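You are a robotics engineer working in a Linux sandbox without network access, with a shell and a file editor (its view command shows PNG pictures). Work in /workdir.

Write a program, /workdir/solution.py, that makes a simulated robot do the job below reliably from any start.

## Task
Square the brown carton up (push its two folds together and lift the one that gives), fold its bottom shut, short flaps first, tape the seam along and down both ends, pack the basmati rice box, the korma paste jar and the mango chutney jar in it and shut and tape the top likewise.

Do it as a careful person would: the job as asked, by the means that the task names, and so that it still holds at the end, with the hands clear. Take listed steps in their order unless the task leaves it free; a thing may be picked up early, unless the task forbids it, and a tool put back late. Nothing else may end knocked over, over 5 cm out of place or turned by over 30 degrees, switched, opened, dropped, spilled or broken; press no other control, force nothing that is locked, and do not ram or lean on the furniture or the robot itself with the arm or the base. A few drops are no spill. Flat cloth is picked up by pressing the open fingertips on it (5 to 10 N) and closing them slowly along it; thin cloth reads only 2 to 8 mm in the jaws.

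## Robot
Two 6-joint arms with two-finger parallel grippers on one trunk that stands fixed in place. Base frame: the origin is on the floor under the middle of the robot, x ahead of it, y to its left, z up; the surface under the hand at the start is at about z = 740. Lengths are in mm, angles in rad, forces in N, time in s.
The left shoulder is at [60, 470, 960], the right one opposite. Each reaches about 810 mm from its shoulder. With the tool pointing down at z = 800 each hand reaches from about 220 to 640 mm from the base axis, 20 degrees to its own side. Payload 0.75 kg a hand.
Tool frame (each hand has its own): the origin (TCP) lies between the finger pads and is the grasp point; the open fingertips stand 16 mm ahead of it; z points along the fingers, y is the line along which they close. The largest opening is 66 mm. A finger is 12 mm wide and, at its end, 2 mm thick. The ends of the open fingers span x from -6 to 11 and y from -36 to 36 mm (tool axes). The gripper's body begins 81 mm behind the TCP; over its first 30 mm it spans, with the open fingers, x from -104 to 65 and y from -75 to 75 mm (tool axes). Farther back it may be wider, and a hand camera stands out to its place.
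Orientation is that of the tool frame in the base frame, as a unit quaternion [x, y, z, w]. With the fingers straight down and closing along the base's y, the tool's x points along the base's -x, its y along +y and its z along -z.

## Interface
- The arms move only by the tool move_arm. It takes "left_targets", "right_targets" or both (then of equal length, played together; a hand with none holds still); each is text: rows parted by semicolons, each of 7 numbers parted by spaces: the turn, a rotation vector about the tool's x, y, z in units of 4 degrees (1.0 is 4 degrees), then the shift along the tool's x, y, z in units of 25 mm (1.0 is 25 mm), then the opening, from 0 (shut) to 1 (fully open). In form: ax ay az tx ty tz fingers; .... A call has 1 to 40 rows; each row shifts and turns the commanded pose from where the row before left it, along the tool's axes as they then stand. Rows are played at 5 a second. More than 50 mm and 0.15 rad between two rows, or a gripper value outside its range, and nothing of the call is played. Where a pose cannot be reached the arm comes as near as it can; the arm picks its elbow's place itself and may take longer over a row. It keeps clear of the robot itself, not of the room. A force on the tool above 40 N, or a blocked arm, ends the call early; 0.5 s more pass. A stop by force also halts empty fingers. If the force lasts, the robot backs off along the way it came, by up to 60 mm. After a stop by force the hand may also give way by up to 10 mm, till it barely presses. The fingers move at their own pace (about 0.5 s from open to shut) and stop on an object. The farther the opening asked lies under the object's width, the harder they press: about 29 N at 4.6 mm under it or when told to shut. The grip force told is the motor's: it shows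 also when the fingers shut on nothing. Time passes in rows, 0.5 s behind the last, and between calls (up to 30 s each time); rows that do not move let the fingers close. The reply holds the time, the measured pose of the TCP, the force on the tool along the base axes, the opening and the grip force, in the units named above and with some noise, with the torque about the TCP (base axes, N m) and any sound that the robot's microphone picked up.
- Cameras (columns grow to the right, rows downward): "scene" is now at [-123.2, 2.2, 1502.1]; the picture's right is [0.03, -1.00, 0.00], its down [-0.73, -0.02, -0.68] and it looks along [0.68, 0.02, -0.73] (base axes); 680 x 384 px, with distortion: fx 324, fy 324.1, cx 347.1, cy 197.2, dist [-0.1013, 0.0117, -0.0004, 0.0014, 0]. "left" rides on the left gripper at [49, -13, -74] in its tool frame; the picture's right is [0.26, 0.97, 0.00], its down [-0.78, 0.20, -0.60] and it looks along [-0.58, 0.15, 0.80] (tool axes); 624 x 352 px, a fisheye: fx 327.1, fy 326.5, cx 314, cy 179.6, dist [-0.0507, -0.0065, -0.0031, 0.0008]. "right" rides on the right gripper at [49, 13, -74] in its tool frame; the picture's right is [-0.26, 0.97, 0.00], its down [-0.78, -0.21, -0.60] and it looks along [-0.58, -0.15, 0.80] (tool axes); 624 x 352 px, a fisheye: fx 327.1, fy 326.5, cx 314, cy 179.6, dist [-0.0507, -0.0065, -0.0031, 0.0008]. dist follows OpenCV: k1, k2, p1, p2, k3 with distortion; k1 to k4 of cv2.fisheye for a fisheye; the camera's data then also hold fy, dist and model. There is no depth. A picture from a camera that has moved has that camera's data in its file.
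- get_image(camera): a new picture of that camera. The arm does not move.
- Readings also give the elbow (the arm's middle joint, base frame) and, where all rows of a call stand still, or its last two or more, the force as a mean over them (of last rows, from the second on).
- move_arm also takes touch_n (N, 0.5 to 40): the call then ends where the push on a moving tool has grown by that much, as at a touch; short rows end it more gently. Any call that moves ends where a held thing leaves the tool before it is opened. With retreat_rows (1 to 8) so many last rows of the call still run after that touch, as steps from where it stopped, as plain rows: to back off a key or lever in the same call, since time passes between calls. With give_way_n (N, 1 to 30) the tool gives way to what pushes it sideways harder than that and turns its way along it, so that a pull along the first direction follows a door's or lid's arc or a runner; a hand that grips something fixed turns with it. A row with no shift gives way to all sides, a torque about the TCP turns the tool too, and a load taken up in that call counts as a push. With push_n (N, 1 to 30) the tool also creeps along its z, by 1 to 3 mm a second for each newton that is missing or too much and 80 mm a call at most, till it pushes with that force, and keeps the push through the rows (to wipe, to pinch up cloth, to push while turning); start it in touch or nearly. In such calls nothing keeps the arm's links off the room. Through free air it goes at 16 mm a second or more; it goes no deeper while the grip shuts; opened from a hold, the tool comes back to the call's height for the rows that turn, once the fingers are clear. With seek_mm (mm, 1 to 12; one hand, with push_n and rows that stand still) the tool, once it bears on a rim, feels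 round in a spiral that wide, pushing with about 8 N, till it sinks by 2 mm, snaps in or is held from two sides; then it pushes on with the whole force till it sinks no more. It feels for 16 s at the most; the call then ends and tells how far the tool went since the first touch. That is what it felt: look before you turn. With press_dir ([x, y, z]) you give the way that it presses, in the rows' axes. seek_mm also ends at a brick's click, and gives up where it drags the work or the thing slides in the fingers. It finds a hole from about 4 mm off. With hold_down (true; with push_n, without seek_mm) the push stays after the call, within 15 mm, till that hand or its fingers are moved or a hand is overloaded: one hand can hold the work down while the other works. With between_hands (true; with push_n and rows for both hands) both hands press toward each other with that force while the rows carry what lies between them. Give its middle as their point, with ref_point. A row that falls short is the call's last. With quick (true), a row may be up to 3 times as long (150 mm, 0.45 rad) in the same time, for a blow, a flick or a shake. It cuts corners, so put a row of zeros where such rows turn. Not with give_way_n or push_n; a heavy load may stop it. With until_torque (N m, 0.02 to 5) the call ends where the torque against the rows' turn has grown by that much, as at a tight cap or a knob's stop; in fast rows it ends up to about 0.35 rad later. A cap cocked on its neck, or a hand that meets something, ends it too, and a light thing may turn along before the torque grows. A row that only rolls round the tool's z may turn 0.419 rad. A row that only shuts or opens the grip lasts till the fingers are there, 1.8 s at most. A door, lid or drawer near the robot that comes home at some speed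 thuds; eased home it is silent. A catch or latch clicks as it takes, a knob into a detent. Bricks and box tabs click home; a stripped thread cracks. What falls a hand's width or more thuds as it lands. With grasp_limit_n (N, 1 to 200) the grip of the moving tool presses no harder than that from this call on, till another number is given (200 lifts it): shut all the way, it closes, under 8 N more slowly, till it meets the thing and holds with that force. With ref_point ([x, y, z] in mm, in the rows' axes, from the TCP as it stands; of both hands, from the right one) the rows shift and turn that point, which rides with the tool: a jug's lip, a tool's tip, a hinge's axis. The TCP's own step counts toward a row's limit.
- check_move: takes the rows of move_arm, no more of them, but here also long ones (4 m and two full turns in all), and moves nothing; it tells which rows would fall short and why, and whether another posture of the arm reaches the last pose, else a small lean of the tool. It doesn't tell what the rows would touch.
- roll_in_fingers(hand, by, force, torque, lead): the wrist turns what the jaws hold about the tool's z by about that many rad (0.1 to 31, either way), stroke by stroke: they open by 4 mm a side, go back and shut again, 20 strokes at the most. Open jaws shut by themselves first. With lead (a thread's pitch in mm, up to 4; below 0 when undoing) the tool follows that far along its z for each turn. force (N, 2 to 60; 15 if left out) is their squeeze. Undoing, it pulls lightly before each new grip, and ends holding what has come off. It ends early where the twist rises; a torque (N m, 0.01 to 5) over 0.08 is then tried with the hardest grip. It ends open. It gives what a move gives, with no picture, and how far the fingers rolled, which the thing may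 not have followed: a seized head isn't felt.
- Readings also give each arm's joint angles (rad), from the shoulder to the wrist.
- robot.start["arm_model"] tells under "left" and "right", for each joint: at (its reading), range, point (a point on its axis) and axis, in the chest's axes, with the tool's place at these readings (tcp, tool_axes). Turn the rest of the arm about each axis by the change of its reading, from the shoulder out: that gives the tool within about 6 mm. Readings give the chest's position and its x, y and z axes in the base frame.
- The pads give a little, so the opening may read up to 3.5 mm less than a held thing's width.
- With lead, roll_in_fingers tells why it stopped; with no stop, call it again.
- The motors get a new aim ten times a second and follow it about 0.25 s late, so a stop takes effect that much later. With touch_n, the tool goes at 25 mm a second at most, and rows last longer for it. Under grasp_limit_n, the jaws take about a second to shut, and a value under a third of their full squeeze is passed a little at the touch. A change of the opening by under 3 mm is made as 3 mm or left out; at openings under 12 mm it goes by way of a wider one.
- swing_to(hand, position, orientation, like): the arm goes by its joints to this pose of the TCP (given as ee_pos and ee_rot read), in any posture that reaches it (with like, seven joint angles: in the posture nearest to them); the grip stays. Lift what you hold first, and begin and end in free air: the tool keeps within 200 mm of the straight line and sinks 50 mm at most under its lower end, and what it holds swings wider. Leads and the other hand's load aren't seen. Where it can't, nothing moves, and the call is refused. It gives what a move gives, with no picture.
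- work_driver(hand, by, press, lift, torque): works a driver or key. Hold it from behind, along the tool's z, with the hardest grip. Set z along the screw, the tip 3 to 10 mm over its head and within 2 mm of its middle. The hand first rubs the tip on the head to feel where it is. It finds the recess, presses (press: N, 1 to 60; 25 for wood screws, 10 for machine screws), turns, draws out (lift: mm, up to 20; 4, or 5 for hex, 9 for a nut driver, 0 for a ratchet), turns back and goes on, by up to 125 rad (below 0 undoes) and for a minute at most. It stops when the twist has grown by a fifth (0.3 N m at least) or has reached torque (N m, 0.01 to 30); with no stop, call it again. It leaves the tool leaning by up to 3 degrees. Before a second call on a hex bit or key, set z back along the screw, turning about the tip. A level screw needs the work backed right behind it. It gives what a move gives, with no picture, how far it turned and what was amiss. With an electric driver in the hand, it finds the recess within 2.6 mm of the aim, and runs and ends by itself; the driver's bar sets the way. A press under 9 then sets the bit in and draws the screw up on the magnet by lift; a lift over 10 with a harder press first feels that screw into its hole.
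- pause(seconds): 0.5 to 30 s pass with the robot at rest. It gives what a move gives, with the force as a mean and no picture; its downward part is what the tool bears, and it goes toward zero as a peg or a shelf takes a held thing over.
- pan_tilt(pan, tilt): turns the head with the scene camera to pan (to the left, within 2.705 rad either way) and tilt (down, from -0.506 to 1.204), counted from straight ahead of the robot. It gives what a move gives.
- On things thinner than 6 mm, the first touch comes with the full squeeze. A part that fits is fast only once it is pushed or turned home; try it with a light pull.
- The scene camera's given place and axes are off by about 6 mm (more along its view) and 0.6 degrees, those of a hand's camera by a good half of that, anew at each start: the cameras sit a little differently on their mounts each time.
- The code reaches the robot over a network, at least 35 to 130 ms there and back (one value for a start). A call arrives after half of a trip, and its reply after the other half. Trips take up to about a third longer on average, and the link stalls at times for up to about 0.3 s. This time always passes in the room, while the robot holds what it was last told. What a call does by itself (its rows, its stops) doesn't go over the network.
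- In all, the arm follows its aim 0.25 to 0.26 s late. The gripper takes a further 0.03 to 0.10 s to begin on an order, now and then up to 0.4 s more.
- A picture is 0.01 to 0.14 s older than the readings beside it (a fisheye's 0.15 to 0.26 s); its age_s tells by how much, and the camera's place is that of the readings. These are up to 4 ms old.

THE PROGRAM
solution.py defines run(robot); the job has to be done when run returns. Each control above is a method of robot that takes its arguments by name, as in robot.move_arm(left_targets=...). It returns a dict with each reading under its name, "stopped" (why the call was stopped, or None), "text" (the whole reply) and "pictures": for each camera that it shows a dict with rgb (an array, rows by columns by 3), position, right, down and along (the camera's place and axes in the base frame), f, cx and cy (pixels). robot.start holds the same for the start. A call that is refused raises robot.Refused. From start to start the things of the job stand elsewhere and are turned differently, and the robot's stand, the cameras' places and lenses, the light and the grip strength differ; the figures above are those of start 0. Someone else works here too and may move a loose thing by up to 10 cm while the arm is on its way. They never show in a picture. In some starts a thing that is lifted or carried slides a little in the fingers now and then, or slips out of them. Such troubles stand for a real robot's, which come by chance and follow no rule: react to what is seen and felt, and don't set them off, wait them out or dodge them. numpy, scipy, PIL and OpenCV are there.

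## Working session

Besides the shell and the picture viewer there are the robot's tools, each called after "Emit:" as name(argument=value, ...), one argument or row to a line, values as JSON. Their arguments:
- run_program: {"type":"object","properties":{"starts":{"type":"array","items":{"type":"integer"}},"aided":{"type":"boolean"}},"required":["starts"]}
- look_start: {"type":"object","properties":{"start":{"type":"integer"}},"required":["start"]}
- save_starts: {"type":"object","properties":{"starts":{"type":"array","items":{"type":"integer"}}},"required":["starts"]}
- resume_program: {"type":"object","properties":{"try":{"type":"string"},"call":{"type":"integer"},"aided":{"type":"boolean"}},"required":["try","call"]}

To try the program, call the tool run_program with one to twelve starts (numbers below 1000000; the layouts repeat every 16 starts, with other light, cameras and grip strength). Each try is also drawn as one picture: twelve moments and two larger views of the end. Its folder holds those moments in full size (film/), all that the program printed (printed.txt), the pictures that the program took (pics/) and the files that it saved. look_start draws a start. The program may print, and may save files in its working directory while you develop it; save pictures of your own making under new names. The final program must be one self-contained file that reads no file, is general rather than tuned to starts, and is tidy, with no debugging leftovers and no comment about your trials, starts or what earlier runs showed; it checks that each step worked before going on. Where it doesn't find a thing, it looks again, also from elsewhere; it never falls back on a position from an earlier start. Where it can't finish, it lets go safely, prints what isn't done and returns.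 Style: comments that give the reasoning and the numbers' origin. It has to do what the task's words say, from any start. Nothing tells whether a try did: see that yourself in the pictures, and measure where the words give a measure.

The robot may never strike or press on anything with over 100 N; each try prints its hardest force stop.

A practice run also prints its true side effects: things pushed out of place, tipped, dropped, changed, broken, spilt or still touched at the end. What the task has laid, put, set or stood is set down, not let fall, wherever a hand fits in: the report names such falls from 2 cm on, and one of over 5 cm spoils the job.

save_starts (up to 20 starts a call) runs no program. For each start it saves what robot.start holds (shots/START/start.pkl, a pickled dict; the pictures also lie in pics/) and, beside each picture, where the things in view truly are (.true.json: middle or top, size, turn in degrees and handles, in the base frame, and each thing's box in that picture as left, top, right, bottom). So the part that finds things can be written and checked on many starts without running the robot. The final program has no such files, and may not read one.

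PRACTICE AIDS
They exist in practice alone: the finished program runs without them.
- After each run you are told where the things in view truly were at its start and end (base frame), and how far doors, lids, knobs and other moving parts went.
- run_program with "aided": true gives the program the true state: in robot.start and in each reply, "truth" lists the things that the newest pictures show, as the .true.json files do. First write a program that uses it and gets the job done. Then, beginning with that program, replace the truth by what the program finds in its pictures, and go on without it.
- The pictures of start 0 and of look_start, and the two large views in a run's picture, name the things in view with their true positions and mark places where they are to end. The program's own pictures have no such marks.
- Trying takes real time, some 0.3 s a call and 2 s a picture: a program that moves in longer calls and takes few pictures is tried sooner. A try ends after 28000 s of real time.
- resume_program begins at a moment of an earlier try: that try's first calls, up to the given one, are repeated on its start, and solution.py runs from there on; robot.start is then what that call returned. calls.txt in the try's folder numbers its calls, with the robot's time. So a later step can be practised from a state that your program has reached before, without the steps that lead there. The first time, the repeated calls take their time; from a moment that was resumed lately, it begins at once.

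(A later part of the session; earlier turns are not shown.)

```bash
cd /workdir && sed -n 1,330p src/e_job.py
```

```text
# ------------------------------------------------------------------------------------------------
# The job
# ------------------------------------------------------------------------------------------------

# Where the carton is worked on. Only near this place and turn do both hands reach all its flaps
# and the tape gun both its end walls.
WORK = Frame((342, -52), 58)
LYING_AT = Frame((415, -85), 0)
STANDING_AT = Frame((352, -50), 0)
# What the carton and the left fingers sweep: while it lies, and while it is turned over.
SWEPT = ([LYING_AT.at(u, w, 0) for u in (-300, 135) for w in (-127, 127)] + [LYING_AT.at(240, 0, 0)]
         + [WORK.at(u, w, 0) for u in (-120, 120) for w in (-90, 170)])

MOST_TRIES = 8


def both(make):
    return {hand: make(hand, SIDE[hand]) for hand in HANDS}


def on_flap(hand, frame, outward, half, hinge, angle, radius, lean, camera, gap=6, aside=0):
    """Fingertips gap mm outside a flap that stands at an angle, radius mm from its hinge."""
    tip = (frame.c + outward * (half - radius * sin(angle) + gap * cos(angle))
           + Z * (hinge + radius * cos(angle) + gap * sin(angle)) + aside)
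    return fingers_at(hand, tip, outward, lean, camera)


def on_short_flap(hand, frame, stance, angle, radius, lean, push=0, camera=-135, **more):
    """Only turned by 45 degrees does the gripper fit between the long flaps."""
    outward = SIDE[hand] * frame.u
    pose = on_flap(hand, frame, outward, HALF_LONG, HINGE[stance] - SHORT_DROP, angle, radius, lean, camera, **more)
    return pose.shifted(overreach(hand, pose.p, -push * outward))


def on_long_flap(hand, frame, stance, angle, radius=60, gap=6, up=0):
    s = SIDE[hand]
    tip = frame.at(s * 18, s * (HALF_SHORT - radius * sin(angle) + gap * cos(angle)),
                   HINGE[stance] + radius * cos(angle) + gap * sin(angle) + up)
    return fingers_at(hand, tip, s * unit(WORK.u + 0.8 * WORK.w), 30, 180)


def pinching(frame, point, pitch, swung=0):
    """Jaws that close on a flap whose hinge runs along u, the fingers pitched down from w."""
    fingers = frame.w * cos(pitch) - Z * sin(pitch)
    return Pose(point, tool_axes(fingers, np.cross(frame.u, fingers)) @ turn(Y, swung))


class Job:
    """Chooses each step from what the eyes see, so a step that has failed comes up again by itself."""

    def __init__(self, robot):
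        self.arms = Arms(robot)
        self.eyes = Eyes(self.arms)
        self.carton = self.expected = Carton(LYING, Frame((420, -150), 0), 2, (0,) * 8)
        self.goods, self.packed, self.taped = {}, [], []
        self.lying_at = LYING_AT
        self.good_rest = self.gun_rest = None      # where the thing in a hand was taken from
        self.roller = ROLLER
        self.tries = Counter()

    def expect(self, **changes):
        self.expected = self.expected._replace(**changes)

    def look(self, lost=False):
        self.carton = self.expected = self.eyes.carton(self.expected, self.carton, lost)
        return self.carton.frame

    def look_past_hands(self, **changes):
        self.carton = self.expected = self.eyes.carton_by_hands(self.carton._replace(**changes))
        return self.carton.frame

    def confirm(self):
        """Just before the hands touch: nobody has moved the carton since their ways were planned."""
        if not self.eyes.carton_by_hands(self.carton, 110).frame.near(self.carton.frame, 14, 6):
            raise Setback("the carton has been moved")

    def to_do(self):
        jobs = [("tape the bottom", BOTTOM_UP in self.taped), *((f"pack the {name}", name in self.packed) for name in GOODS),
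                ("tape the top", UPRIGHT in self.taped), ("put the tape gun back", self.gun_rest is None)]
        return [job for job, done in jobs if not done]

    def next_step(self):
        carton = self.carton
        bottom, top = carton.flaps[:4], carton.flaps[4:]
        if carton.stance == LYING:
            if carton.shear > 17:
                return self.stand_up
            self.goods = self.eyes.goods(GOODS)
            if any(map(self.in_the_way, GOODS)):
                return self.make_room
            # The right hand needs 395 mm between the front wall's middle and the tape gun.
            self.lying_at = Frame((LYING_AT.c[0], max(LYING_AT.c[1], self.eyes.gun().c[1] + 395)), 0)
            return self.open_up if carton.frame.near(self.lying_at, 22, 7) else self.fetch
        if BOTTOM_UP not in self.taped:
            if min(bottom[:2]) < 55:
                return self.fold_short_bottom
            return self.fold_long_bottom if min(bottom[2:]) < 25 else self.tape
        if carton.stance != UPRIGHT:
            return self.tip_over if carton.stance == BOTTOM_UP else self.set_upright
        if not self.packed and max(top) > -14 and self.tries["splay"] < 2:
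            return self.splay
        self.goods = self.eyes.goods([name for name in GOODS if name not in self.packed])
        if self.goods:
            return self.make_room if any(map(self.too_far, self.goods)) else self.pack
        return self.fold_top if min(top[2:]) < 22 else self.tape

    def work(self):
        for hand in HANDS:
            self.arms.put_at(hand, HOME[hand])
        self.eyes.calibrate()
        self.go_on(lost=True)

    def go_on(self, lost):
        while self.to_do():
            name = "look"
            try:
                self.look(lost)
                step = self.next_step()
                name, lost = step.__name__, False
                self.count(name)
                step()
            except Setback as setback:
                print(f"{name}: {setback}")
                self.count("setback")
                self.stand_back()
                lost = True

    def count(self, name):
        self.tries[name] += 1
        if self.tries[name] > MOST_TRIES * (2 if name == "setback" else 1):
            raise GiveUp(f"too many tries at {name.replace('_', ' ')}")

    def stand_back(self):
        """Puts back what the hands carry, lets go of the carton and takes the arms home."""
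        arms = self.arms
        with suppress(Setback):
            if self.gun_rest and arms.holds("right"):
                # Drawn straight up, the gun pulls any tape that it has laid across its blade.
                arms.glide({"right": arms.raised("right", TABLE + 400)}, step=12)
                self.put_gun_back()
        with suppress(Setback):
            if self.good_rest and arms.holds("left"):
                self.put(*self.good_rest, TABLE + 280)
        self.good_rest = None
        for hand in HANDS:
            with suppress(Setback):
                if arms.holds(hand):
                    arms.let_go({hand: min(1, (arms.width(hand) + 18) / OPENING)})
            with suppress(Setback):
                arms.glide({hand: arms.raised(hand, TABLE + 300)}, step=14)
        for hand in HANDS:
            with suppress(Setback):
                arms.put_at(hand, HOME[hand])

    # --- goods ---------------------------------------------------------------------------------

    @staticmethod
    def grip_on(name, good):
        p = vec(good.p[0], good.p[1], TABLE + 57)
        if name == RICE:
            pose = either_way("left", Pose(p, tool_axes(-Z, heading(good.yaw + 90))), 0)
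        else:
            pose = Pose(p, tool_axes(-Z, np.cross(Z, p - SHOULDER["left"])))
        return pose

    def pick(self, name):
        """Takes a good from above; gives how the hand leans on it and how high above its foot the hand holds it."""
        arms, good = self.arms, self.goods[name]
        grip = within_reach("left", self.grip_on(name, good))
        hover = grip.shifted(48 * Z)
        arms.swing({"left": within_reach("left", grip.shifted(190 * Z)).gripping(1)})
        arms.glide({"left": hover}, step=20, rest=1)
        arms.settle({"left": hover.p})
        # The hand's camera errs as the hand's readings do, so what it sees is right for the hand.
        seen = self.eyes.good_under_hand(name, good)
        spin = turn(Z, seen.yaw - good.yaw if name == RICE else 0)
        lean = self.grip_on(name, good).axes.T @ grip.axes
        grip = Pose(grip.p + level(seen.p - good.p) + np.clip(seen.p[2], -8, 8) * Z, spin @ grip.axes)
        miss = grip.p - arms.measured("left").p
        arms.glide({"left": [Pose(arms.aim["left"].p + step, grip.axes) for step in (level(miss), miss)]}, step=8, rest=1)
        arms.settle({"left": grip.p}, weights=(1, 1, 1))
        arms.grip({"left": 0})
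        if not 36 < arms.width("left") < 58:
            raise Setback(f"the {name} is not in the jaws")
        held = arms.measured("left").p
        self.good_rest = Pose(level(held) + TABLE * Z, grip.axes), held[2] - TABLE
        return lean, held[2] - TABLE

    def put(self, foot, height, over, aside=np.zeros(3)):
        """Carries the good at the height over, lowers it so far aside of its place, slides it there and sets it down."""
        arms = self.arms
        arms.glide({"left": arms.raised("left", over)}, step=15)
        arms.swing({"left": within_reach("left", foot.shifted(aside + Z * (over - foot.p[2])))}, step=25, spin=6)

        def above(step):
            return within_reach("left", foot.shifted(step + height * Z), limit=FULL_STRETCH - 8)

        hover = above(aside + 75 * Z)
        arms.glide({"left": hover}, step=12, rest=1)
        arms.settle({"left": hover.p})
        low = arms.aim["left"].p - hover.p + 30 * Z
        arms.glide({"left": [above(low + aside), above(low)]}, step=8, rest=1)
        arms.set_down({"left": foot.p[2] + height})
        self.good_rest = None
        arms.let_go({"left": (arms.width("left") + 11) / OPENING})
        arms.glide({"left": arms.raised("left", over)}, step=12)

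    def off_the_work(self, points):
        """How far each point lies outside what the work sweeps, the flat carton's present place included."""
        corners = SWEPT + [self.carton.frame.at(u, w, 0) for u, w in ((135, -127), (235, 0), (135, 127))
                           if self.carton.stance == LYING]
        hull = cv2.convexHull(np.float32(corners)[:, :2].copy())
        return np.array([-cv2.pointPolygonTest(hull, (p[0], p[1]), True) for p in points])

    def too_far(self, name):
        """Only with the hand leaned can the arm reach it, and so it couldn't be put into the carton."""
        return stretch("left", self.grip_on(name, self.goods[name])) > STRETCH

    def in_the_way(self, name):
        good = self.goods[name]
        return self.too_far(name) or (self.carton.stance == LYING and
                                      self.off_the_work(discs(name, good.p, good.yaw)).min() < JAR_RADIUS + 22)

    def parking(self, name, room):
        """The roomiest spot near the work, and outside it, where the hand can take the thing from straight above."""
        x, y = np.mgrid[260:620:8, 100:520:8]
        spots = np.stack([x.ravel(), y.ravel(), 0 * x.ravel()], 1).astype(float)
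        reach = np.linalg.norm(spots - level(SHOULDER["left"]), axis=1)
        spots = spots[(reach > 235) & (reach < 550)]
        best = None
        for yaw in (90, 135, 0) if name == RICE else (0,):
            outside = np.min([self.off_the_work(disc) for disc in discs(name, spots, yaw)], 0) - JAR_RADIUS
            free = np.min([room(disc) for disc in discs(name, spots, yaw)], 0) - JAR_RADIUS
            cost = outside + 10 * np.maximum(0, 30 - free) + 1e4 * ((outside < 36) | (free < 10))
            if best is None or cost.min() < best[0]:
                best = cost.min(), Good(spots[cost.argmin()], yaw)
        if best[0] >= 1e4:
            raise Setback(f"there is no room to put the {name} aside")
        return best[1]

    def make_room(self):
        name = min(filter(self.in_the_way, self.goods), key=lambda n: norm(self.goods[n].p - SHOULDER["left"]))
        spot = self.parking(name, self.eyes.room(name, self.goods[name]))
        lean, height = self.pick(name)
        # A leaned grip must keep its lean; turn it so that the wrist stays bent, off its singular straight.
        plain = self.grip_on(name, spot)
        options = [Pose(plain.p, turn(Z, spin) @ plain.axes @ lean)
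                   for spin in ((0, 180) if name == RICE else (0, 60, -60, 120, -120))]

        def awkward(pose):
            q = joints_for("left", pose)
            if q is None or (pose.p - 104 * pose.axes[:, 0])[0] < 200:
                return 1e3
            return abs(q[5]) / 10 + max(0, abs(q[5]) - 160) * 10 + max(0, 25 - q[4]) * 2

        self.put(Pose(spot.p + TABLE * Z, min(options, key=awkward).axes), height, TABLE + 175)
        self.arms.put_at("left", HOME["left"])

    # Each good's place (u, w), and where it is lowered, well clear of the others. The third of the
    # carton at the right end stays empty, for the right flap is creased through it.
    PLACES = {RICE: ((66, 0), (56, 0)), KORMA: ((18, -35), (-18, -20)), MANGO: ((18, 35), (-40, 24))}

    def pack(self):
        name, frame = next(iter(self.goods)), self.carton.frame
        if (abs(frame.local(self.goods[name].p)[:2]) > (HALF_LONG, HALF_SHORT)).any():
            _, height = self.pick(name)
            (u, w), entry = self.PLACES[name]
            # The gripper's long side points to the carton's middle.
            grip = Pose(frame.at(u, w, TABLE + 2 * CARD + height), tool_axes(-Z, frame.u * np.sign(w or 1)))
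            foot = (either_way("left", grip, 0) if name == RICE else grip).shifted(-height * Z)
            self.put(foot, height, TABLE + 275, frame.at(*entry, 0) - level(foot.p))
            self.arms.put_at("left", HOME["left"])
        self.packed.append(name)

    # --- squaring up ---------------------------------------------------------------------------

    @staticmethod
    def at_folds(frame, shear=0, push=0, gap=0, up=0, jaws=13):
        """Fingertips at the lying carton's folds, pushing them together with so many N.

        Each hand stands on the table with one corner of its fingertips, and is leaned so that the
        opposite corner is as high as the crease: 3.5 mm at the left fold, 8.7 mm at the right one.
        The right jaws are turned by 45 degrees, for a tip's edge would wedge itself into the crease.
        The left hand leans farther as the left wall rises toward it.
        """
        corner = (jaws / 2 + 8) * cos(45) * (frame.u * cos(25) + Z * sin(25))
        fold = {"left": frame.at(112 + gap, 0, TABLE + 1 + up),
                "right": frame.at(-110 - 152 * cos(shear) - gap, 0, TABLE + 152 * sin(shear) + up)
                + 2 * corner[2] * Z - corner}
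        line = unit(fold["left"] - fold["right"])
        hold = {"left": (frame.u, np.interp(shear, (55, 85), (37, 47)), 90), "right": (-frame.u, 25, -45, jaws / OPENING)}
        share = {"left": -0.65, "right": 1}
        return lambda hand: fingers_at(
            hand, fold[hand] + overreach(hand, fold[hand], share[hand] * push * line), *hold[hand])

    def land_at_folds(self, frame, hands, **hold):
        """Feels for the table beside the folds; gives what to add to each hand's poses to be level with it."""
        arms = self.arms
        hover, beside = (self.at_folds(frame, gap=15, up=up, **hold) for up in (30, 0))
        arms.come({h: hover(h) for h in hands}, TABLE + 160)
        arms.settle({h: hover(h).p for h in hands})
        self.confirm()
        arms.set_down({h: beside(h).p[2] + 2 for h in hands})
        return {h: Z * (arms.measured(h).p[2] - beside(h).p[2]) for h in hands}

    def through(self, offsets, *ways, **options):
        self.arms.glide({h: [way(h).shifted(offset) for way in ways] for h, offset in offsets.items()}, **options)

    def drag(self, frame, place, spots):
        """Slides the flat carton by fingertips pressed on it, at so many mm along it for each hand."""
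        arms = self.arms

        def on_top(frame, up):
            tips = {h: frame.at(u, 0, TABLE + 11 + up) for h, u in spots.items()}
            return {h: fingers_at(h, tip, unit(level(SHOULDER[h] - tip)), 8, -90 * SIDE[h], grip=0.5)
                    for h, tip in tips.items()}

        hover = on_top(frame, 25)
        arms.come(hover, TABLE + 160)
        arms.settle({h: pose.p for h, pose in hover.items()})
        self.confirm()
        self.expect(frame=place)
        arms.set_down({h: pose.p[2] for h, pose in on_top(frame, 0).items()})
        sunk = {h: Z * (arms.aim[h].p[2] - pose.p[2]) for h, pose in on_top(frame, 0).items()}
        # The arms trail their aim by some 12 mm under this drag.
        beyond = Frame(place.c + (place.c - frame.c) * 12 / max(12, norm(place.c - frame.c)), place.psi)
        stages = [Frame(frame.c + (beyond.c - frame.c) * t, frame.psi + (beyond.psi - frame.psi) * t)
                  for t in np.linspace(0, 1, 5)] + [place]
        arms.glide({h: [on_top(stage, 0)[h].shifted(sunk[h]) for stage in stages] for h in spots},
```

```bash
cd /workdir && sed -n 330,826p src/e_job.py
```

```text
        arms.glide({h: [on_top(stage, 0)[h].shifted(sunk[h]) for stage in stages] for h in spots},
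                   step=5, spin=2, rest=1, push_n=3)
        arms.leave(list(spots), TABLE + 160)

    def fetch(self):
        """Brings the flat carton to where both hands work well; with one hand while the left cannot reach it."""
        frame = self.carton.frame
        if norm(level(frame.at(70, 0, 0) - SHOULDER["left"])) < 640:
            self.drag(frame, self.lying_at, {"left": 75, "right": -135})
        else:
            self.drag(frame, Frame(self.lying_at.c, frame.psi), {"right": -75})

    def span(self):
        left, right = (pose.p + TIP * pose.axes[:, 2] for pose in map(self.arms.measured, HANDS))
        return norm(left - right)

    def close_in(self, frame, hold):
        """The left tip stays on the table, and the right one slides the carton up to it.

        A fingertip pushed along the table can dig in, so its aim never leads by more than 10 N, and rises if it sticks.
        """
        arms = self.arms
        offsets = self.land_at_folds(frame, HANDS, **hold)
        offsets["right"] += 4 * Z
        for _ in range(8):
            before = self.span()
            aim = arms.aim["right"]
            ahead = 22 + frame.u @ (arms.measured("right").p - aim.p)
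            height = self.at_folds(frame, **hold)("right").p[2] + offsets["right"][2]
            arms.shift({"right": ahead * frame.u + (height - aim.p[2]) * Z}, step=7, rest=1)
            if before - self.span() < 4:
                if self.span() < 380 + hold["jaws"] / 2:
                    break
                offsets["right"] += 2 * Z
        for hand in HANDS:
            offsets[hand] += frame.u * (frame.u @ (arms.measured(hand).p - self.at_folds(frame, **hold)(hand).p))
        return offsets

    def open_up(self):
        """Flat, the walls are a toggle only 3 mm off its dead point, which gives only to a push right at the creases.

        Each further try opens the right jaws differently, which moves their corner up or down the crease.
        """
        jaws, push = ((13, 19), (17.5, 23), (8.5, 23), (13, 26))[(self.tries["open_up"] - 1) % 4]
        frame, hold = self.carton.frame, dict(jaws=jaws)
        offsets = self.close_in(frame, hold)

        def stage(shear, push=0, **more):
            return self.at_folds(frame, shear, push, **hold, **more)

        self.through(offsets, stage(0, 14), step=7, rest=1)
        flat = self.span()
        self.through(offsets, stage(8, push), stage(12, push), step=6, rest=3)
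        self.through(offsets, stage(20, 0.85 * push), stage(36, 14), step=6, rest=2)
        self.look_past_hands(frame=Frame(frame.at(offsets["left"] @ frame.u, 0, 0), frame.psi), shear=22)
        # Opened by 30 degrees, the folds are 12 mm nearer to each other.
        if self.carton.shear > 14 and 8 < flat - self.span() < 45:
            self.through(offsets, stage(48, 9), stage(62, 7), stage(76, 6), stage(90, 5), step=8, spin=3, rest=2)
            self.through(offsets, stage(75, 3), stage(58, 1), stage(42), step=12, spin=4)
            self.through(offsets, stage(40, gap=45, up=15), step=12, rest=1)
        else:
            self.through(offsets, stage(15, 8), stage(0, 5), stage(0, gap=10, up=15), step=7)
        self.carton = self.carton._replace(shear=2)
        self.expect(shear=28)
        self.arms.leave(HANDS, TABLE + 200)

    def stand_up(self):
        """Takes the carton by the raised bottom flap and stands it on its top flaps.

        Jaws that shut at a slant would press it flat again, so they tilt it about its far edge as they shut.
        """
        arms, frame, shear = self.arms, self.carton.frame, self.carton.shear
        length, height = 2 * HALF_WALL + FLAP + 50, 6 + 150 * sin(shear)

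        def flap(tilt, up=0):
            return frame.at(-150 * cos(shear), HALF_WALL + FLAP - length * cos(tilt) + 0.5 * height * sin(tilt),
                            TABLE + length * sin(tilt) + height * cos(tilt) + up)

        before = pinching(frame, flap(0, 32) - 32 * frame.w, 50).gripping(1)
        arms.swing({"right": before.shifted(110 * Z)})
        arms.glide({"right": before}, step=20)
        self.confirm()
        self.expect(stance=BOTTOM_UP, frame=STANDING_AT, shear=shear + 6)
        arms.glide({"right": pinching(frame, flap(0, 7), 44)}, step=10, spin=3, rest=1)
        for tilt, pitch, opening in ((3, 42, 0.5), (10, 35, 0.3), (17, 28, 0.15), (22, 24, 0)):
            for _ in range(4):
                # The robot takes a flap that lies across the jaws for held, and for lost when it turns with them.
                with suppress(Slip):
                    arms.glide({"right": pinching(frame, flap(tilt, 14), pitch).gripping(opening)},
                               step=8, spin=3, rest=0 if opening else 3)
                    break
        if arms.width("right") < 1.5:
            raise Setback("the bottom flap is not in the jaws")
        stand = STANDING_AT.at(-75 * cos(shear), 75 * sin(shear), HINGE[BOTTOM_UP] + 62)
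        arms.glide({"right": [pinching(frame, flap(22, 75), 45), pinching(frame, flap(22, 105) + 15 * frame.w, 65),
                              pinching(STANDING_AT, stand + 50 * Z, 90)]}, step=15, spin=4, rest=1)
        arms.set_down({"right": stand[2] + 12})
        arms.let_go({"right": 0.45})
        arms.leave(["right"], TABLE + 300)

    def pinch_short_flaps(self, twist):
        """Takes both upper short flaps; gives the hands' poses for any place and shear of the carton."""
        arms, carton = self.arms, self.carton
        height = HINGE[carton.stance] - SHORT_DROP + 68
        # The inner fingers go down the middle of the wedge between a short flap and its long neighbour.
        slope = np.tan(np.radians(min(carton.shear, 45)))
        aside = np.clip(46 / slope - HALF_SHORT, 0, 38)
        opening = np.clip((HALF_SHORT + aside) * slope, 32, 52) / OPENING

        def plain(frame, shear, s):
            jaws = heading(frame.psi + shear)
            return Pose(frame.at(s * HALF_LONG, 0, height) + aside * s * np.cross(jaws, Z), tool_axes(-Z, jaws))

        spin = both(lambda h, s: plain(carton.frame, carton.shear, s).axes.T
                    @ either_way(h, plain(carton.frame, carton.shear, s), twist).axes)

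        def poses(frame, shear, up=0):
            def pose(h, s):
                p, axes, _ = plain(frame, shear, s)
                return within_reach(h, Pose(p + up * Z, axes @ spin[h]), axes[:, 1])
            return both(pose)

        hover = poses(carton.frame, carton.shear, 45)
        arms.come({h: pose.gripping(opening) for h, pose in hover.items()}, height + 45)
        self.confirm()
        arms.glide(poses(carton.frame, carton.shear), step=10, rest=1)
        arms.grip({h: 0 for h in HANDS})
        if min(map(arms.width, HANDS)) < 1.5:
            raise Setback("a short flap is not in the jaws")
        return poses

    def steer(self, poses):
        """Brings the pinched carton square to its place. The pads give in twist, so the eyes have the last word."""
        aim, across = WORK, WORK.psi + 90
        for _ in range(4):
            self.arms.glide(poses(aim, across - aim.psi), step=8, spin=3, rest=1)
            frame = self.look_past_hands(frame=WORK, shear=90)
            if frame.near(WORK, 7, 2) and abs(self.carton.shear - 90.5) < 2.5:
                break
            aim = Frame(aim.c + WORK.c - frame.c, aim.psi + WORK.psi - frame.psi)
            across += WORK.psi + 90.5 - frame.psi - self.carton.shear

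    def square(self):
        """Card springs back, so the corners are bent as far past square as they go."""
        poses = self.pinch_short_flaps(60)
        self.expect(frame=WORK, shear=85)
        halfway = Frame((STANDING_AT.c + WORK.c) / 2, WORK.psi / 2)
        ways = [poses(STANDING_AT, 90), poses(STANDING_AT, 146), poses(halfway, 146 - halfway.psi)]
        self.arms.glide({h: [way[h] for way in ways[:2]] for h in HANDS}, step=12, spin=4, rest=2)
        self.arms.glide(ways[2], step=12, spin=4)
        self.steer(poses)

    # --- flaps ---------------------------------------------------------------------------------

    # A fingertip's way round a short flap: the flap's angle, the radius, the hand's lean, the push in N.
    FOLD_IN = ((20, 64, 20, 2), (40, 62, 20, 3), (55, 60, 20, 3))
    FOLD_DOWN = ((75, 59, 20, 1), (95, 58, 20))
    CREASE = ((120, 55, 14), (145, 50, 6), (165, 46, 0, -1), (190, 46, 0, -2))
    BACK_OUT = ((150, 46, 4), (115, 50, 12), (65, 52, 15))

    def fold_short_bottom(self):
        """Let go, the squared carton springs back by some 10 degrees, and then its short flaps jam on the long ones.

        So the left hand presses it on the table, while the outer one of the right fingers pushes
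        the right flap far enough in to keep it square.
        """
        begun = max(self.carton.flaps[:2]) > 20
        if not begun:
            self.square()
        arms, frame, high = self.arms, self.carton.frame, HINGE[BOTTOM_UP] + 120
        self.expect(shear=90, flaps=(86, 86, 0, 0, 0, 0, 0, 0))
        aside = frame.local(arms.aim["right"].p)[1]

        def way(hand, *stages, **more):
            return [on_short_flap(hand, frame, BOTTOM_UP, *stage, **more) for stage in stages]

        def by_outer_finger(*stages):
            poses = []
            for jaws, *stage in stages:
                pose, = way("right", stage, gap=3, aside=np.interp(stage[0], (40, 95), (aside, 0)) * frame.w)
                inward = pose.axes[:, 1] * np.sign(pose.axes[:, 1] @ frame.u)
                poses.append(pose.shifted(jaws / 2 * inward).gripping(jaws / OPENING))
            return poses

        if begun:
            arms.come({h: way(h, (0, 64, 20), gap=48)[0] for h in HANDS}, high)
            arms.glide({h: way(h, *self.FOLD_IN, *self.FOLD_DOWN) for h in HANDS}, step=7, spin=4)
        else:
            arms.shift({"left": Z * (arms.measured("left").p[2] - 6 - arms.aim["left"].p[2])
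                        + overreach("left", arms.aim["left"].p, -3 * frame.u),
                        "right": overreach("right", arms.aim["right"].p, 3 * frame.u)}, step=6, rest=1)
            arms.glide({"right": by_outer_finger((14, 8, 54, 2, 3, -90), (30, 20, 56, 8, 3, -100),
                                                 (45, 40, 57, 15, 3, -115), (45, 53, 56, 20, 3))}, step=7, spin=4, rest=1)
            arms.let_go({"left": 0.6})
            arms.glide({"left": arms.raised("left", high)}, step=14)
            # Once it is let go, the right flap's spring pushes the light carton some 25 mm toward the left hand.
            arms.come({"left": way("left", (0, 64, 20), gap=48)[0]}, high)
            arms.glide({"left": way("left", *self.FOLD_IN)}, step=7, rest=1)
            arms.glide({"left": way("left", *self.FOLD_DOWN, (100, 57, 20)),
                        "right": by_outer_finger((45, 77, 57, 20, 1), (30, 95, 57, 20), (0, 100, 57, 20))},
                       step=7, spin=4, rest=2)
        arms.glide({h: way(h, *self.CREASE) for h in HANDS}, step=7, spin=4, rest=3)
        arms.glide({h: way(h, *self.BACK_OUT) for h in HANDS}, step=8, spin=4)
        arms.leave(HANDS, high)

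    def fold_long_bottom(self):
        arms, frame = self.arms, self.carton.frame
        arms.come(both(lambda h, s: on_long_flap(h, frame, BOTTOM_UP, 0, gap=30)), HINGE[BOTTOM_UP] + 115)
        self.confirm()
        self.expect(flaps=(90, 90, 48, 48, 0, 0, 0, 0))
        arms.glide(both(lambda h, s: [on_long_flap(h, frame, BOTTOM_UP, a) for a in (0, 20, 40, 60, 75, 90, 100)]),
                   step=7, rest=5)
        arms.glide(both(lambda h, s: on_long_flap(h, frame, BOTTOM_UP, 50, up=30)), step=10)
        arms.leave(HANDS, HINGE[BOTTOM_UP] + 105)

    def splay(self):
        """Bends the top flaps outward, short ones first, so that the gripper can reach down between them."""
        self.slide_home()
        arms = self.arms
        for pair, half, drop, most, lean, camera, flaps in (
                ("u", HALF_LONG, SHORT_DROP, 78, 14, -135, (-35, -35, *self.carton.flaps[6:])),
                ("w", HALF_SHORT, 0, 90, 18, 135, (-35, -35, -40, -40))):
            frame = self.look() if pair == "w" else self.carton.frame

            def way(*stages):
                return both(lambda h, s: [on_flap(h, frame, s * getattr(frame, pair), half, HINGE[UPRIGHT] - drop,
                                                  -angle, 54, lean, camera, gap=-gap) for angle, gap in stages])

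            arms.come({h: poses[0] for h, poses in way((0, 16)).items()}, HINGE[UPRIGHT] + 120)
            self.expect(flaps=(90, 90, 90, 90, *flaps))
            arms.glide(way(*[(angle, 5) for angle in np.linspace(15, most, 5)]), step=7, rest=3)
            arms.glide(way((most - 25, 12), (40, 12), (15, 12)), step=10)
            arms.leave(HANDS, HINGE[UPRIGHT] + 120)

    def fold_top(self):
        arms, frame = self.arms, self.carton.frame
        high = HINGE[UPRIGHT] + 120

        def short(hand, *stages, **more):
            aside = 22 * frame.w if hand == "left" else 0
            return [on_short_flap(hand, frame, UPRIGHT, *stage, aside=aside, **more) for stage in stages]

        arms.come({h: short(h, (-60, 83, 20), gap=0)[0] for h in HANDS}, high)
        self.confirm()
        self.expect(flaps=(90, 90, 90, 90, 90, 90, 50, 50))
        arms.glide({h: short(h, (-25, 64, 20), (-5, 64, 20), *self.FOLD_IN, *self.FOLD_DOWN) for h in HANDS}, step=7, spin=4)
        arms.glide({"left": short("left", *[(112, 52, 12)] * 4), "right": short("right", *self.CREASE)},
                   step=7, spin=4, rest=3)
        arms.glide({"right": short("right", *self.BACK_OUT)}, step=8, spin=4)
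        for hand in ("right", "left"):
            arms.leave([hand], high)
            arms.come({hand: on_long_flap(hand, frame, UPRIGHT, -62, 86, gap=0)}, high)
            arms.glide({hand: [on_long_flap(hand, frame, UPRIGHT, a) for a in (-22, -5, 20, 45, 70, 90, 102)]},
                       step=7, rest=3)
        arms.glide(both(lambda h, s: on_long_flap(h, frame, UPRIGHT, 50, up=30)), step=10)
        arms.leave(HANDS, high)

    # --- tape ----------------------------------------------------------------------------------

    def take_gun(self, gun):
        arms = self.arms

        def grip_on(gun):
            return Pose(gun.at(HANDLE_U, -50, TABLE + 28), turn(Z, gun.psi + 180) @ DOWN @ turn(Y, GUN_LEAN), 0.9)

        arms.swing({"right": grip_on(gun).shifted(200 * Z)})
        arms.glide({"right": grip_on(gun).shifted(60 * Z)}, step=20, rest=1)
        gun = self.eyes.gun_under_hand(gun)
        grip = grip_on(gun)
        # One fingertip ends only 13 mm from the roll, so the hand comes down farther back.
        arms.glide({"right": grip.shifted(45 * Z - 16 * gun.w)}, step=8, rest=1)
        arms.settle({"right": grip.p - 16 * gun.w})
        low = arms.aim["right"].shifted(-45 * Z)
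        arms.glide({"right": [low, low.shifted(16 * gun.w)]}, step=10, rest=1)
        arms.grip({"right": 0})
        if not 17 < arms.width("right") < 27:
            raise Setback("the tape gun's handle is not in the jaws")
        self.gun_rest = self.gun_rest or arms.measured("right")._replace(axes=grip.axes)
        self.roller = ROLLER
        arms.shift({"right": 200 * Z}, step=12)

    def put_gun_back(self):
        arms, rest = self.arms, self.gun_rest
        arms.swing({"right": rest.shifted(200 * Z)}, step=25, spin=6)
        arms.glide({"right": rest.shifted(30 * Z)}, step=12, rest=1)
        arms.settle({"right": rest.p})
        arms.set_down({"right": rest.p[2]})
        arms.grip({"right": 0.8})
        self.gun_rest = None
        arms.shift({"right": 150 * Z}, step=15)
        arms.put_at("right", HOME["right"])

    def gun_pose(self, frame, u, w, z, tilt):
        """The hand's pose for a place of the roller, the gun's nose tilted from straight down toward the left end."""
        nose = -Z * cos(tilt) + frame.u * sin(tilt)
        axes = tool_axes(frame.w, np.cross(frame.w, nose)) @ turn(Y, GUN_LEAN)
        return self.gun_in_reach(frame, Pose(frame.at(u, w, z) - axes @ self.roller, axes))

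    def gun_in_reach(self, frame, pose):
        return within_reach("right", pose, frame.u, FULL_STRETCH - 4, self.roller)

    def roller_at(self, frame):
        pose = self.arms.measured("right")
        return frame.local(pose.p + pose.axes @ self.roller)

    def roll(self, frame, u=0, w=0, z=0, tilt=0, yaw=0, push=0, step=5, rest=0):
        """Shifts the roller and turns the gun about it; with push, pressing down with so many N all the way."""
        arms, aim = self.arms, self.arms.aim["right"]
        goal = aim.turned(aim.axes @ ROLLER_AXLE, tilt, self.roller).turned(Z, yaw, self.roller)
        goal = self.gun_in_reach(frame, goal.shifted(u * frame.u + w * frame.w + z * Z))
        pressing = dict(push_n=push, press_dir=(-aim.axes[2]).tolist()) if push else {}
        arms.glide({"right": goal}, step=step, spin=3, rest=rest, **pressing)
        if push:
            # The robot has crept by an untold way; the push takes an aim some 8 mm under the hand.
            arms.aim["right"] = arms.aim["right"].shifted(Z * (arms.measured("right").p[2] - 8 - goal.p[2]))

    def roller_on_end(self, frame, end):
        """Pressed on an end wall (1: left, -1: right), the gun swings in the jaws. Gives the roller's true w and z,
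        and how far the hand lags behind its aim: 4 mm and 5.7 mm for each N, which is surer than the force's reading."""
        hand, aim = self.arms.measured("right").p, self.arms.aim["right"].p
        u, w, z = self.roller_at(frame)
        lever = vec(u, w, z) - frame.local(hand)
        swung = np.clip(HALF_LONG + CARD + ROLLER_RADIUS - end * u, 0, 30)
        return w, z - end * swung * lever[0] / lever[2], end * frame.u @ (hand - aim)

    def roll_on_end(self, frame, end, heights):
        """Rolls along an end wall, pressing with some 4.5 N: the tape needs 3 N, and from 7 N on the gun twists badly."""
        self.roll(frame, u=-end * (end * self.roller_at(frame)[0] - HALF_LONG + 12), step=4)
        for _ in range(3):
            missing = 30 - self.roller_on_end(frame, end)[2]
            if missing > 3:
                self.roll(frame, u=-end * (missing + 2), step=3)
        for height in heights:
            w, z, lag = self.roller_on_end(frame, end)
            if end * (z - height) > 3:
                self.roll(frame, u=end * max(-4, lag - 30), w=-0.3 * w, z=height - z, step=4)

    def tape_up_right_end(self, frame, top):
        """The gun lays tape only while its nose is less than 70 degrees from square to the card.

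        As it swings in the jaws, it also twists and would bear on its side plate, so it is turned the other way.
        """
        arms = self.arms
        arms.swing({"right": self.gun_pose(frame, -175, -60, top + 20, 25)}, step=25, spin=6)
        arms.glide({"right": self.gun_pose(frame, -175, 0, top - 5, 25)}, step=12, rest=1)
        self.roller = self.eyes.roller(self.roller, frame.u)
        self.roll(frame, *(vec(-145, 0, top - TAPE_DOWN + 16) - self.roller_at(frame)), tilt=13, yaw=-TWIST, step=8, rest=1)
        self.roll_on_end(frame, -1, (top - 30, top - 16))
        # Eased off first, or the arm would spring so far over the edge that the tape tears.
        for u, tilt, yaw in ((-102, -14, 0), (-95, -14, TWIST)):
            aim = arms.aim["right"]
            self.roll(frame, u=u - frame.local(aim.p + aim.axes @ self.roller)[0], tilt=tilt, yaw=yaw,
                      z=top + (22 if yaw else 4) - self.roller_at(frame)[2])
        self.roll(frame, z=-8, push=4, step=3, rest=6)

    def tape_along_top(self, frame, top, *stops):
        self.roller = self.eyes.roller(self.roller, Z, (top + ROLLER_RADIUS) * Z)
        for stop in stops:
            u, w, _ = self.roller_at(frame)
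            self.roll(frame, u=stop - u, w=-0.7 * w, push=3.5, step=6)

    def tape_down_left_end(self, frame, top):
        """The gun is tilted in the air, so far that its blade clears the wall. Drawn off upward, it cuts the tape."""
        arms = self.arms
        self.roll(frame, z=25, rest=1)
        self.roll(frame, u=12, tilt=-39)
        self.roll(frame, u=12, tilt=-39, rest=1)
        self.roll(frame, *(vec(144, 0, top - 4) - self.roller_at(frame)), step=8, rest=1)
        # With the tilt, the error of the readings shifts the roller along the gun, but hardly across it.
        self.roller = self.eyes.roller(self.roller, arms.aim["right"].axes[:, 1])
        self.roll(frame, *(vec(138, 0, top - 4) - self.roller_at(frame)), rest=1)
        self.roll_on_end(frame, 1, (top - 40, top - TAPE_DOWN, top - TAPE_DOWN))
        self.roll(frame, u=15 + frame.u @ (arms.measured("right").p - arms.aim["right"].p), z=10, rest=1)
        arms.glide({"right": [arms.aim["right"].turned(frame.w, 12 * k).shifted(36 * k * Z) for k in range(1, 5)]}, spin=3, rest=1)
        arms.put_at("right", arms.measured("right"))
        arms.glide({"right": [self.gun_pose(frame, 170, 0, top + 70, -10), self.gun_pose(frame, 60, -150, top + 80, 0)]},
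                   step=18)

    def tape(self):
        """One strip, from the right end to the left one, while the left hand holds the flaps and the carton down."""
        self.slide_home()
        arms, frame, gun, loose = self.arms, self.carton.frame, self.eyes.gun(), self.carton.flaps
        top = HINGE[self.carton.stance] + 2
        shut = (90,) * 8 if self.carton.stance == UPRIGHT else (90, 90, 90, 90, 0, 0, 0, 0)

        seam = fingers_at("left", frame.at(72, 0, top + 75), frame.u, 30, 0, grip=1)
        arms.come({"left": seam}, top + 100)
        arms.settle({"left": seam.p})
        self.confirm()
        arms.shift({"left": -82 * Z}, step=8, rest=1)
        arms.grip({"left": 0.66})
        frame = self.look_past_hands(flaps=shut)
        self.carton = self.carton._replace(flaps=loose)

        self.take_gun(gun)
        self.tape_up_right_end(frame, top)
        self.tape_along_top(frame, top, -45, 15)
        # The tape now holds the flaps, and the left hand moves out of the roller's way.
        arms.shift({"left": 45 * Z}, step=12)
        beside = fingers_at("left", frame.at(45, 52, top + 35), frame.w, 45, 0, grip=1)
        arms.glide({"left": beside}, step=12, spin=5, rest=1)
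        arms.settle({"left": beside.p})
        arms.shift({"left": -42 * Z}, step=8, rest=1)
        frame = self.eyes.carton_by_hands(self.expected).frame
        self.tape_along_top(frame, top, 60, 104)
        self.tape_down_left_end(frame, top)
        arms.leave(["left"], top + 100)
        self.put_gun_back()
        self.look()
        seam, *ends = self.eyes.tape_on(self.carton)
        if seam < 0.95 or min(ends) < 30:
            raise Setback(f"the tape covers {seam:.0%} of the seam and {ends} mm of the ends")
        self.carton = self.expected = self.carton._replace(flaps=shut)
        self.taped.append(self.carton.stance)

    # --- turning over --------------------------------------------------------------------------

    def take_by_the_ends(self, w, z):
        """Squeezes the end walls between two fingertips, 17 mm of overreach giving about 10 N.

        Gives a function that moves the fingertips through stages of frame, w, z and gap from the walls.
        """
        arms, frame = self.arms, self.carton.frame

        def poses(frame, w, z, gap=-17):
            return both(lambda h, s: fingers_at(h, frame.at(s * (HALF_LONG + CARD + gap), w, z),
                                                frame.u if s > 0 else -unit(frame.u + 0.5 * frame.w),
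                                                35, -90 if s > 0 else 180))

        hover = poses(frame, w, z, 22)
        arms.come(hover, HINGE[self.carton.stance] + 100)
        arms.settle({h: pose.p for h, pose in hover.items()}, weights=(1, 1, 1), within=7)
        self.confirm()
        offset = {h: arms.aim[h].p - hover[h].p for h in HANDS}

        def through(*stages, **options):
            ways = [poses(*stage) for stage in stages]
            arms.glide({h: [way[h].shifted(offset[h]) for way in ways] for h in HANDS}, **options)

        through((frame, w, z), step=5, rest=2)
        return through

    def slide_home(self):
        """Slides the carton back to its place when the work has pushed it off."""
        for _ in range(3):
            frame = self.carton.frame
            if frame.near(WORK, 14, 4):
                return
            z = HINGE[self.carton.stance] - 22
            through = self.take_by_the_ends(0, z)
            self.expect(frame=WORK)
            through((WORK, 4, z), step=6, spin=2, rest=1)
            through((WORK, 4, z, 25), step=7)
            self.arms.leave(HANDS, HINGE[self.carton.stance] + 100)
            self.look()

    def tip_over(self):
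        frame, w, z = self.carton.frame, -60, TABLE + 113
        through = self.take_by_the_ends(w, z)
        self.expect(stance=ON_SIDE, frame=Frame(WORK.at(0, 35, 0), WORK.psi))
        through(*[(frame, w + dw, z + dz) for dw, dz in ((2, 15), (7, 30), (20, 50), (45, 72), (75, 85))], step=5, rest=2)
        through((WORK, 10, TABLE + 105 - w), (WORK, 10, TABLE + 78 - w), step=7, spin=2, rest=1)
        through((WORK, 10, TABLE + 80 - w, 25), step=8)
        self.arms.leave(HANDS, TABLE + 230)

    def set_upright(self):
        arms, frame = self.arms, self.carton.frame

        def pose(frame, w, z, pitch):
            p, axes, _ = pinching(frame, frame.at(0, w, z), pitch, -22)
            return within_reach("right", Pose(p, axes @ turn(Z, 180)), axes[:, 1])

        before = pose(frame, -HALF_WALL - 105, 912, 40).gripping(1)
        arms.swing({"right": pose(frame, -HALF_WALL - 110, 1000, 45).gripping(1)})
        arms.glide({"right": before}, step=20, rest=1)
        arms.settle({"right": before.p}, weights=(1, 1, 1))
        self.confirm()
        self.expect(stance=UPRIGHT, frame=WORK)
        arms.shift({"right": 48 * frame.w - 12 * Z}, step=10, rest=1)
        arms.grip({"right": 0})
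        if arms.width("right") < 1.5:
            raise Setback("the top flap is not in the jaws")
        arms.glide({"right": [pose(frame, -HALF_WALL - 50, 950, 58), pose(frame, -HALF_WALL - 15, 1005, 80),
                              pose(WORK, -45, 1015, 88)]}, step=10, spin=4, rest=2)
        arms.glide({"right": [pose(WORK, w, z, pitch) for w, z, pitch in
                              ((-35, 980, 88), (16, 960, 88), (55, 930, 85), (77, 903, 82))]}, step=8, rest=1)
        arms.let_go({"right": 0.6})
        arms.leave(["right"], TABLE + 220)


def run(robot):
    job = Job(robot)
    try:
        job.work()
    except (GiveUp, Setback) as reason:
        job.stand_back()
        print(f"Stopped: {reason}. Not done: {', '.join(job.to_do())}.")
```

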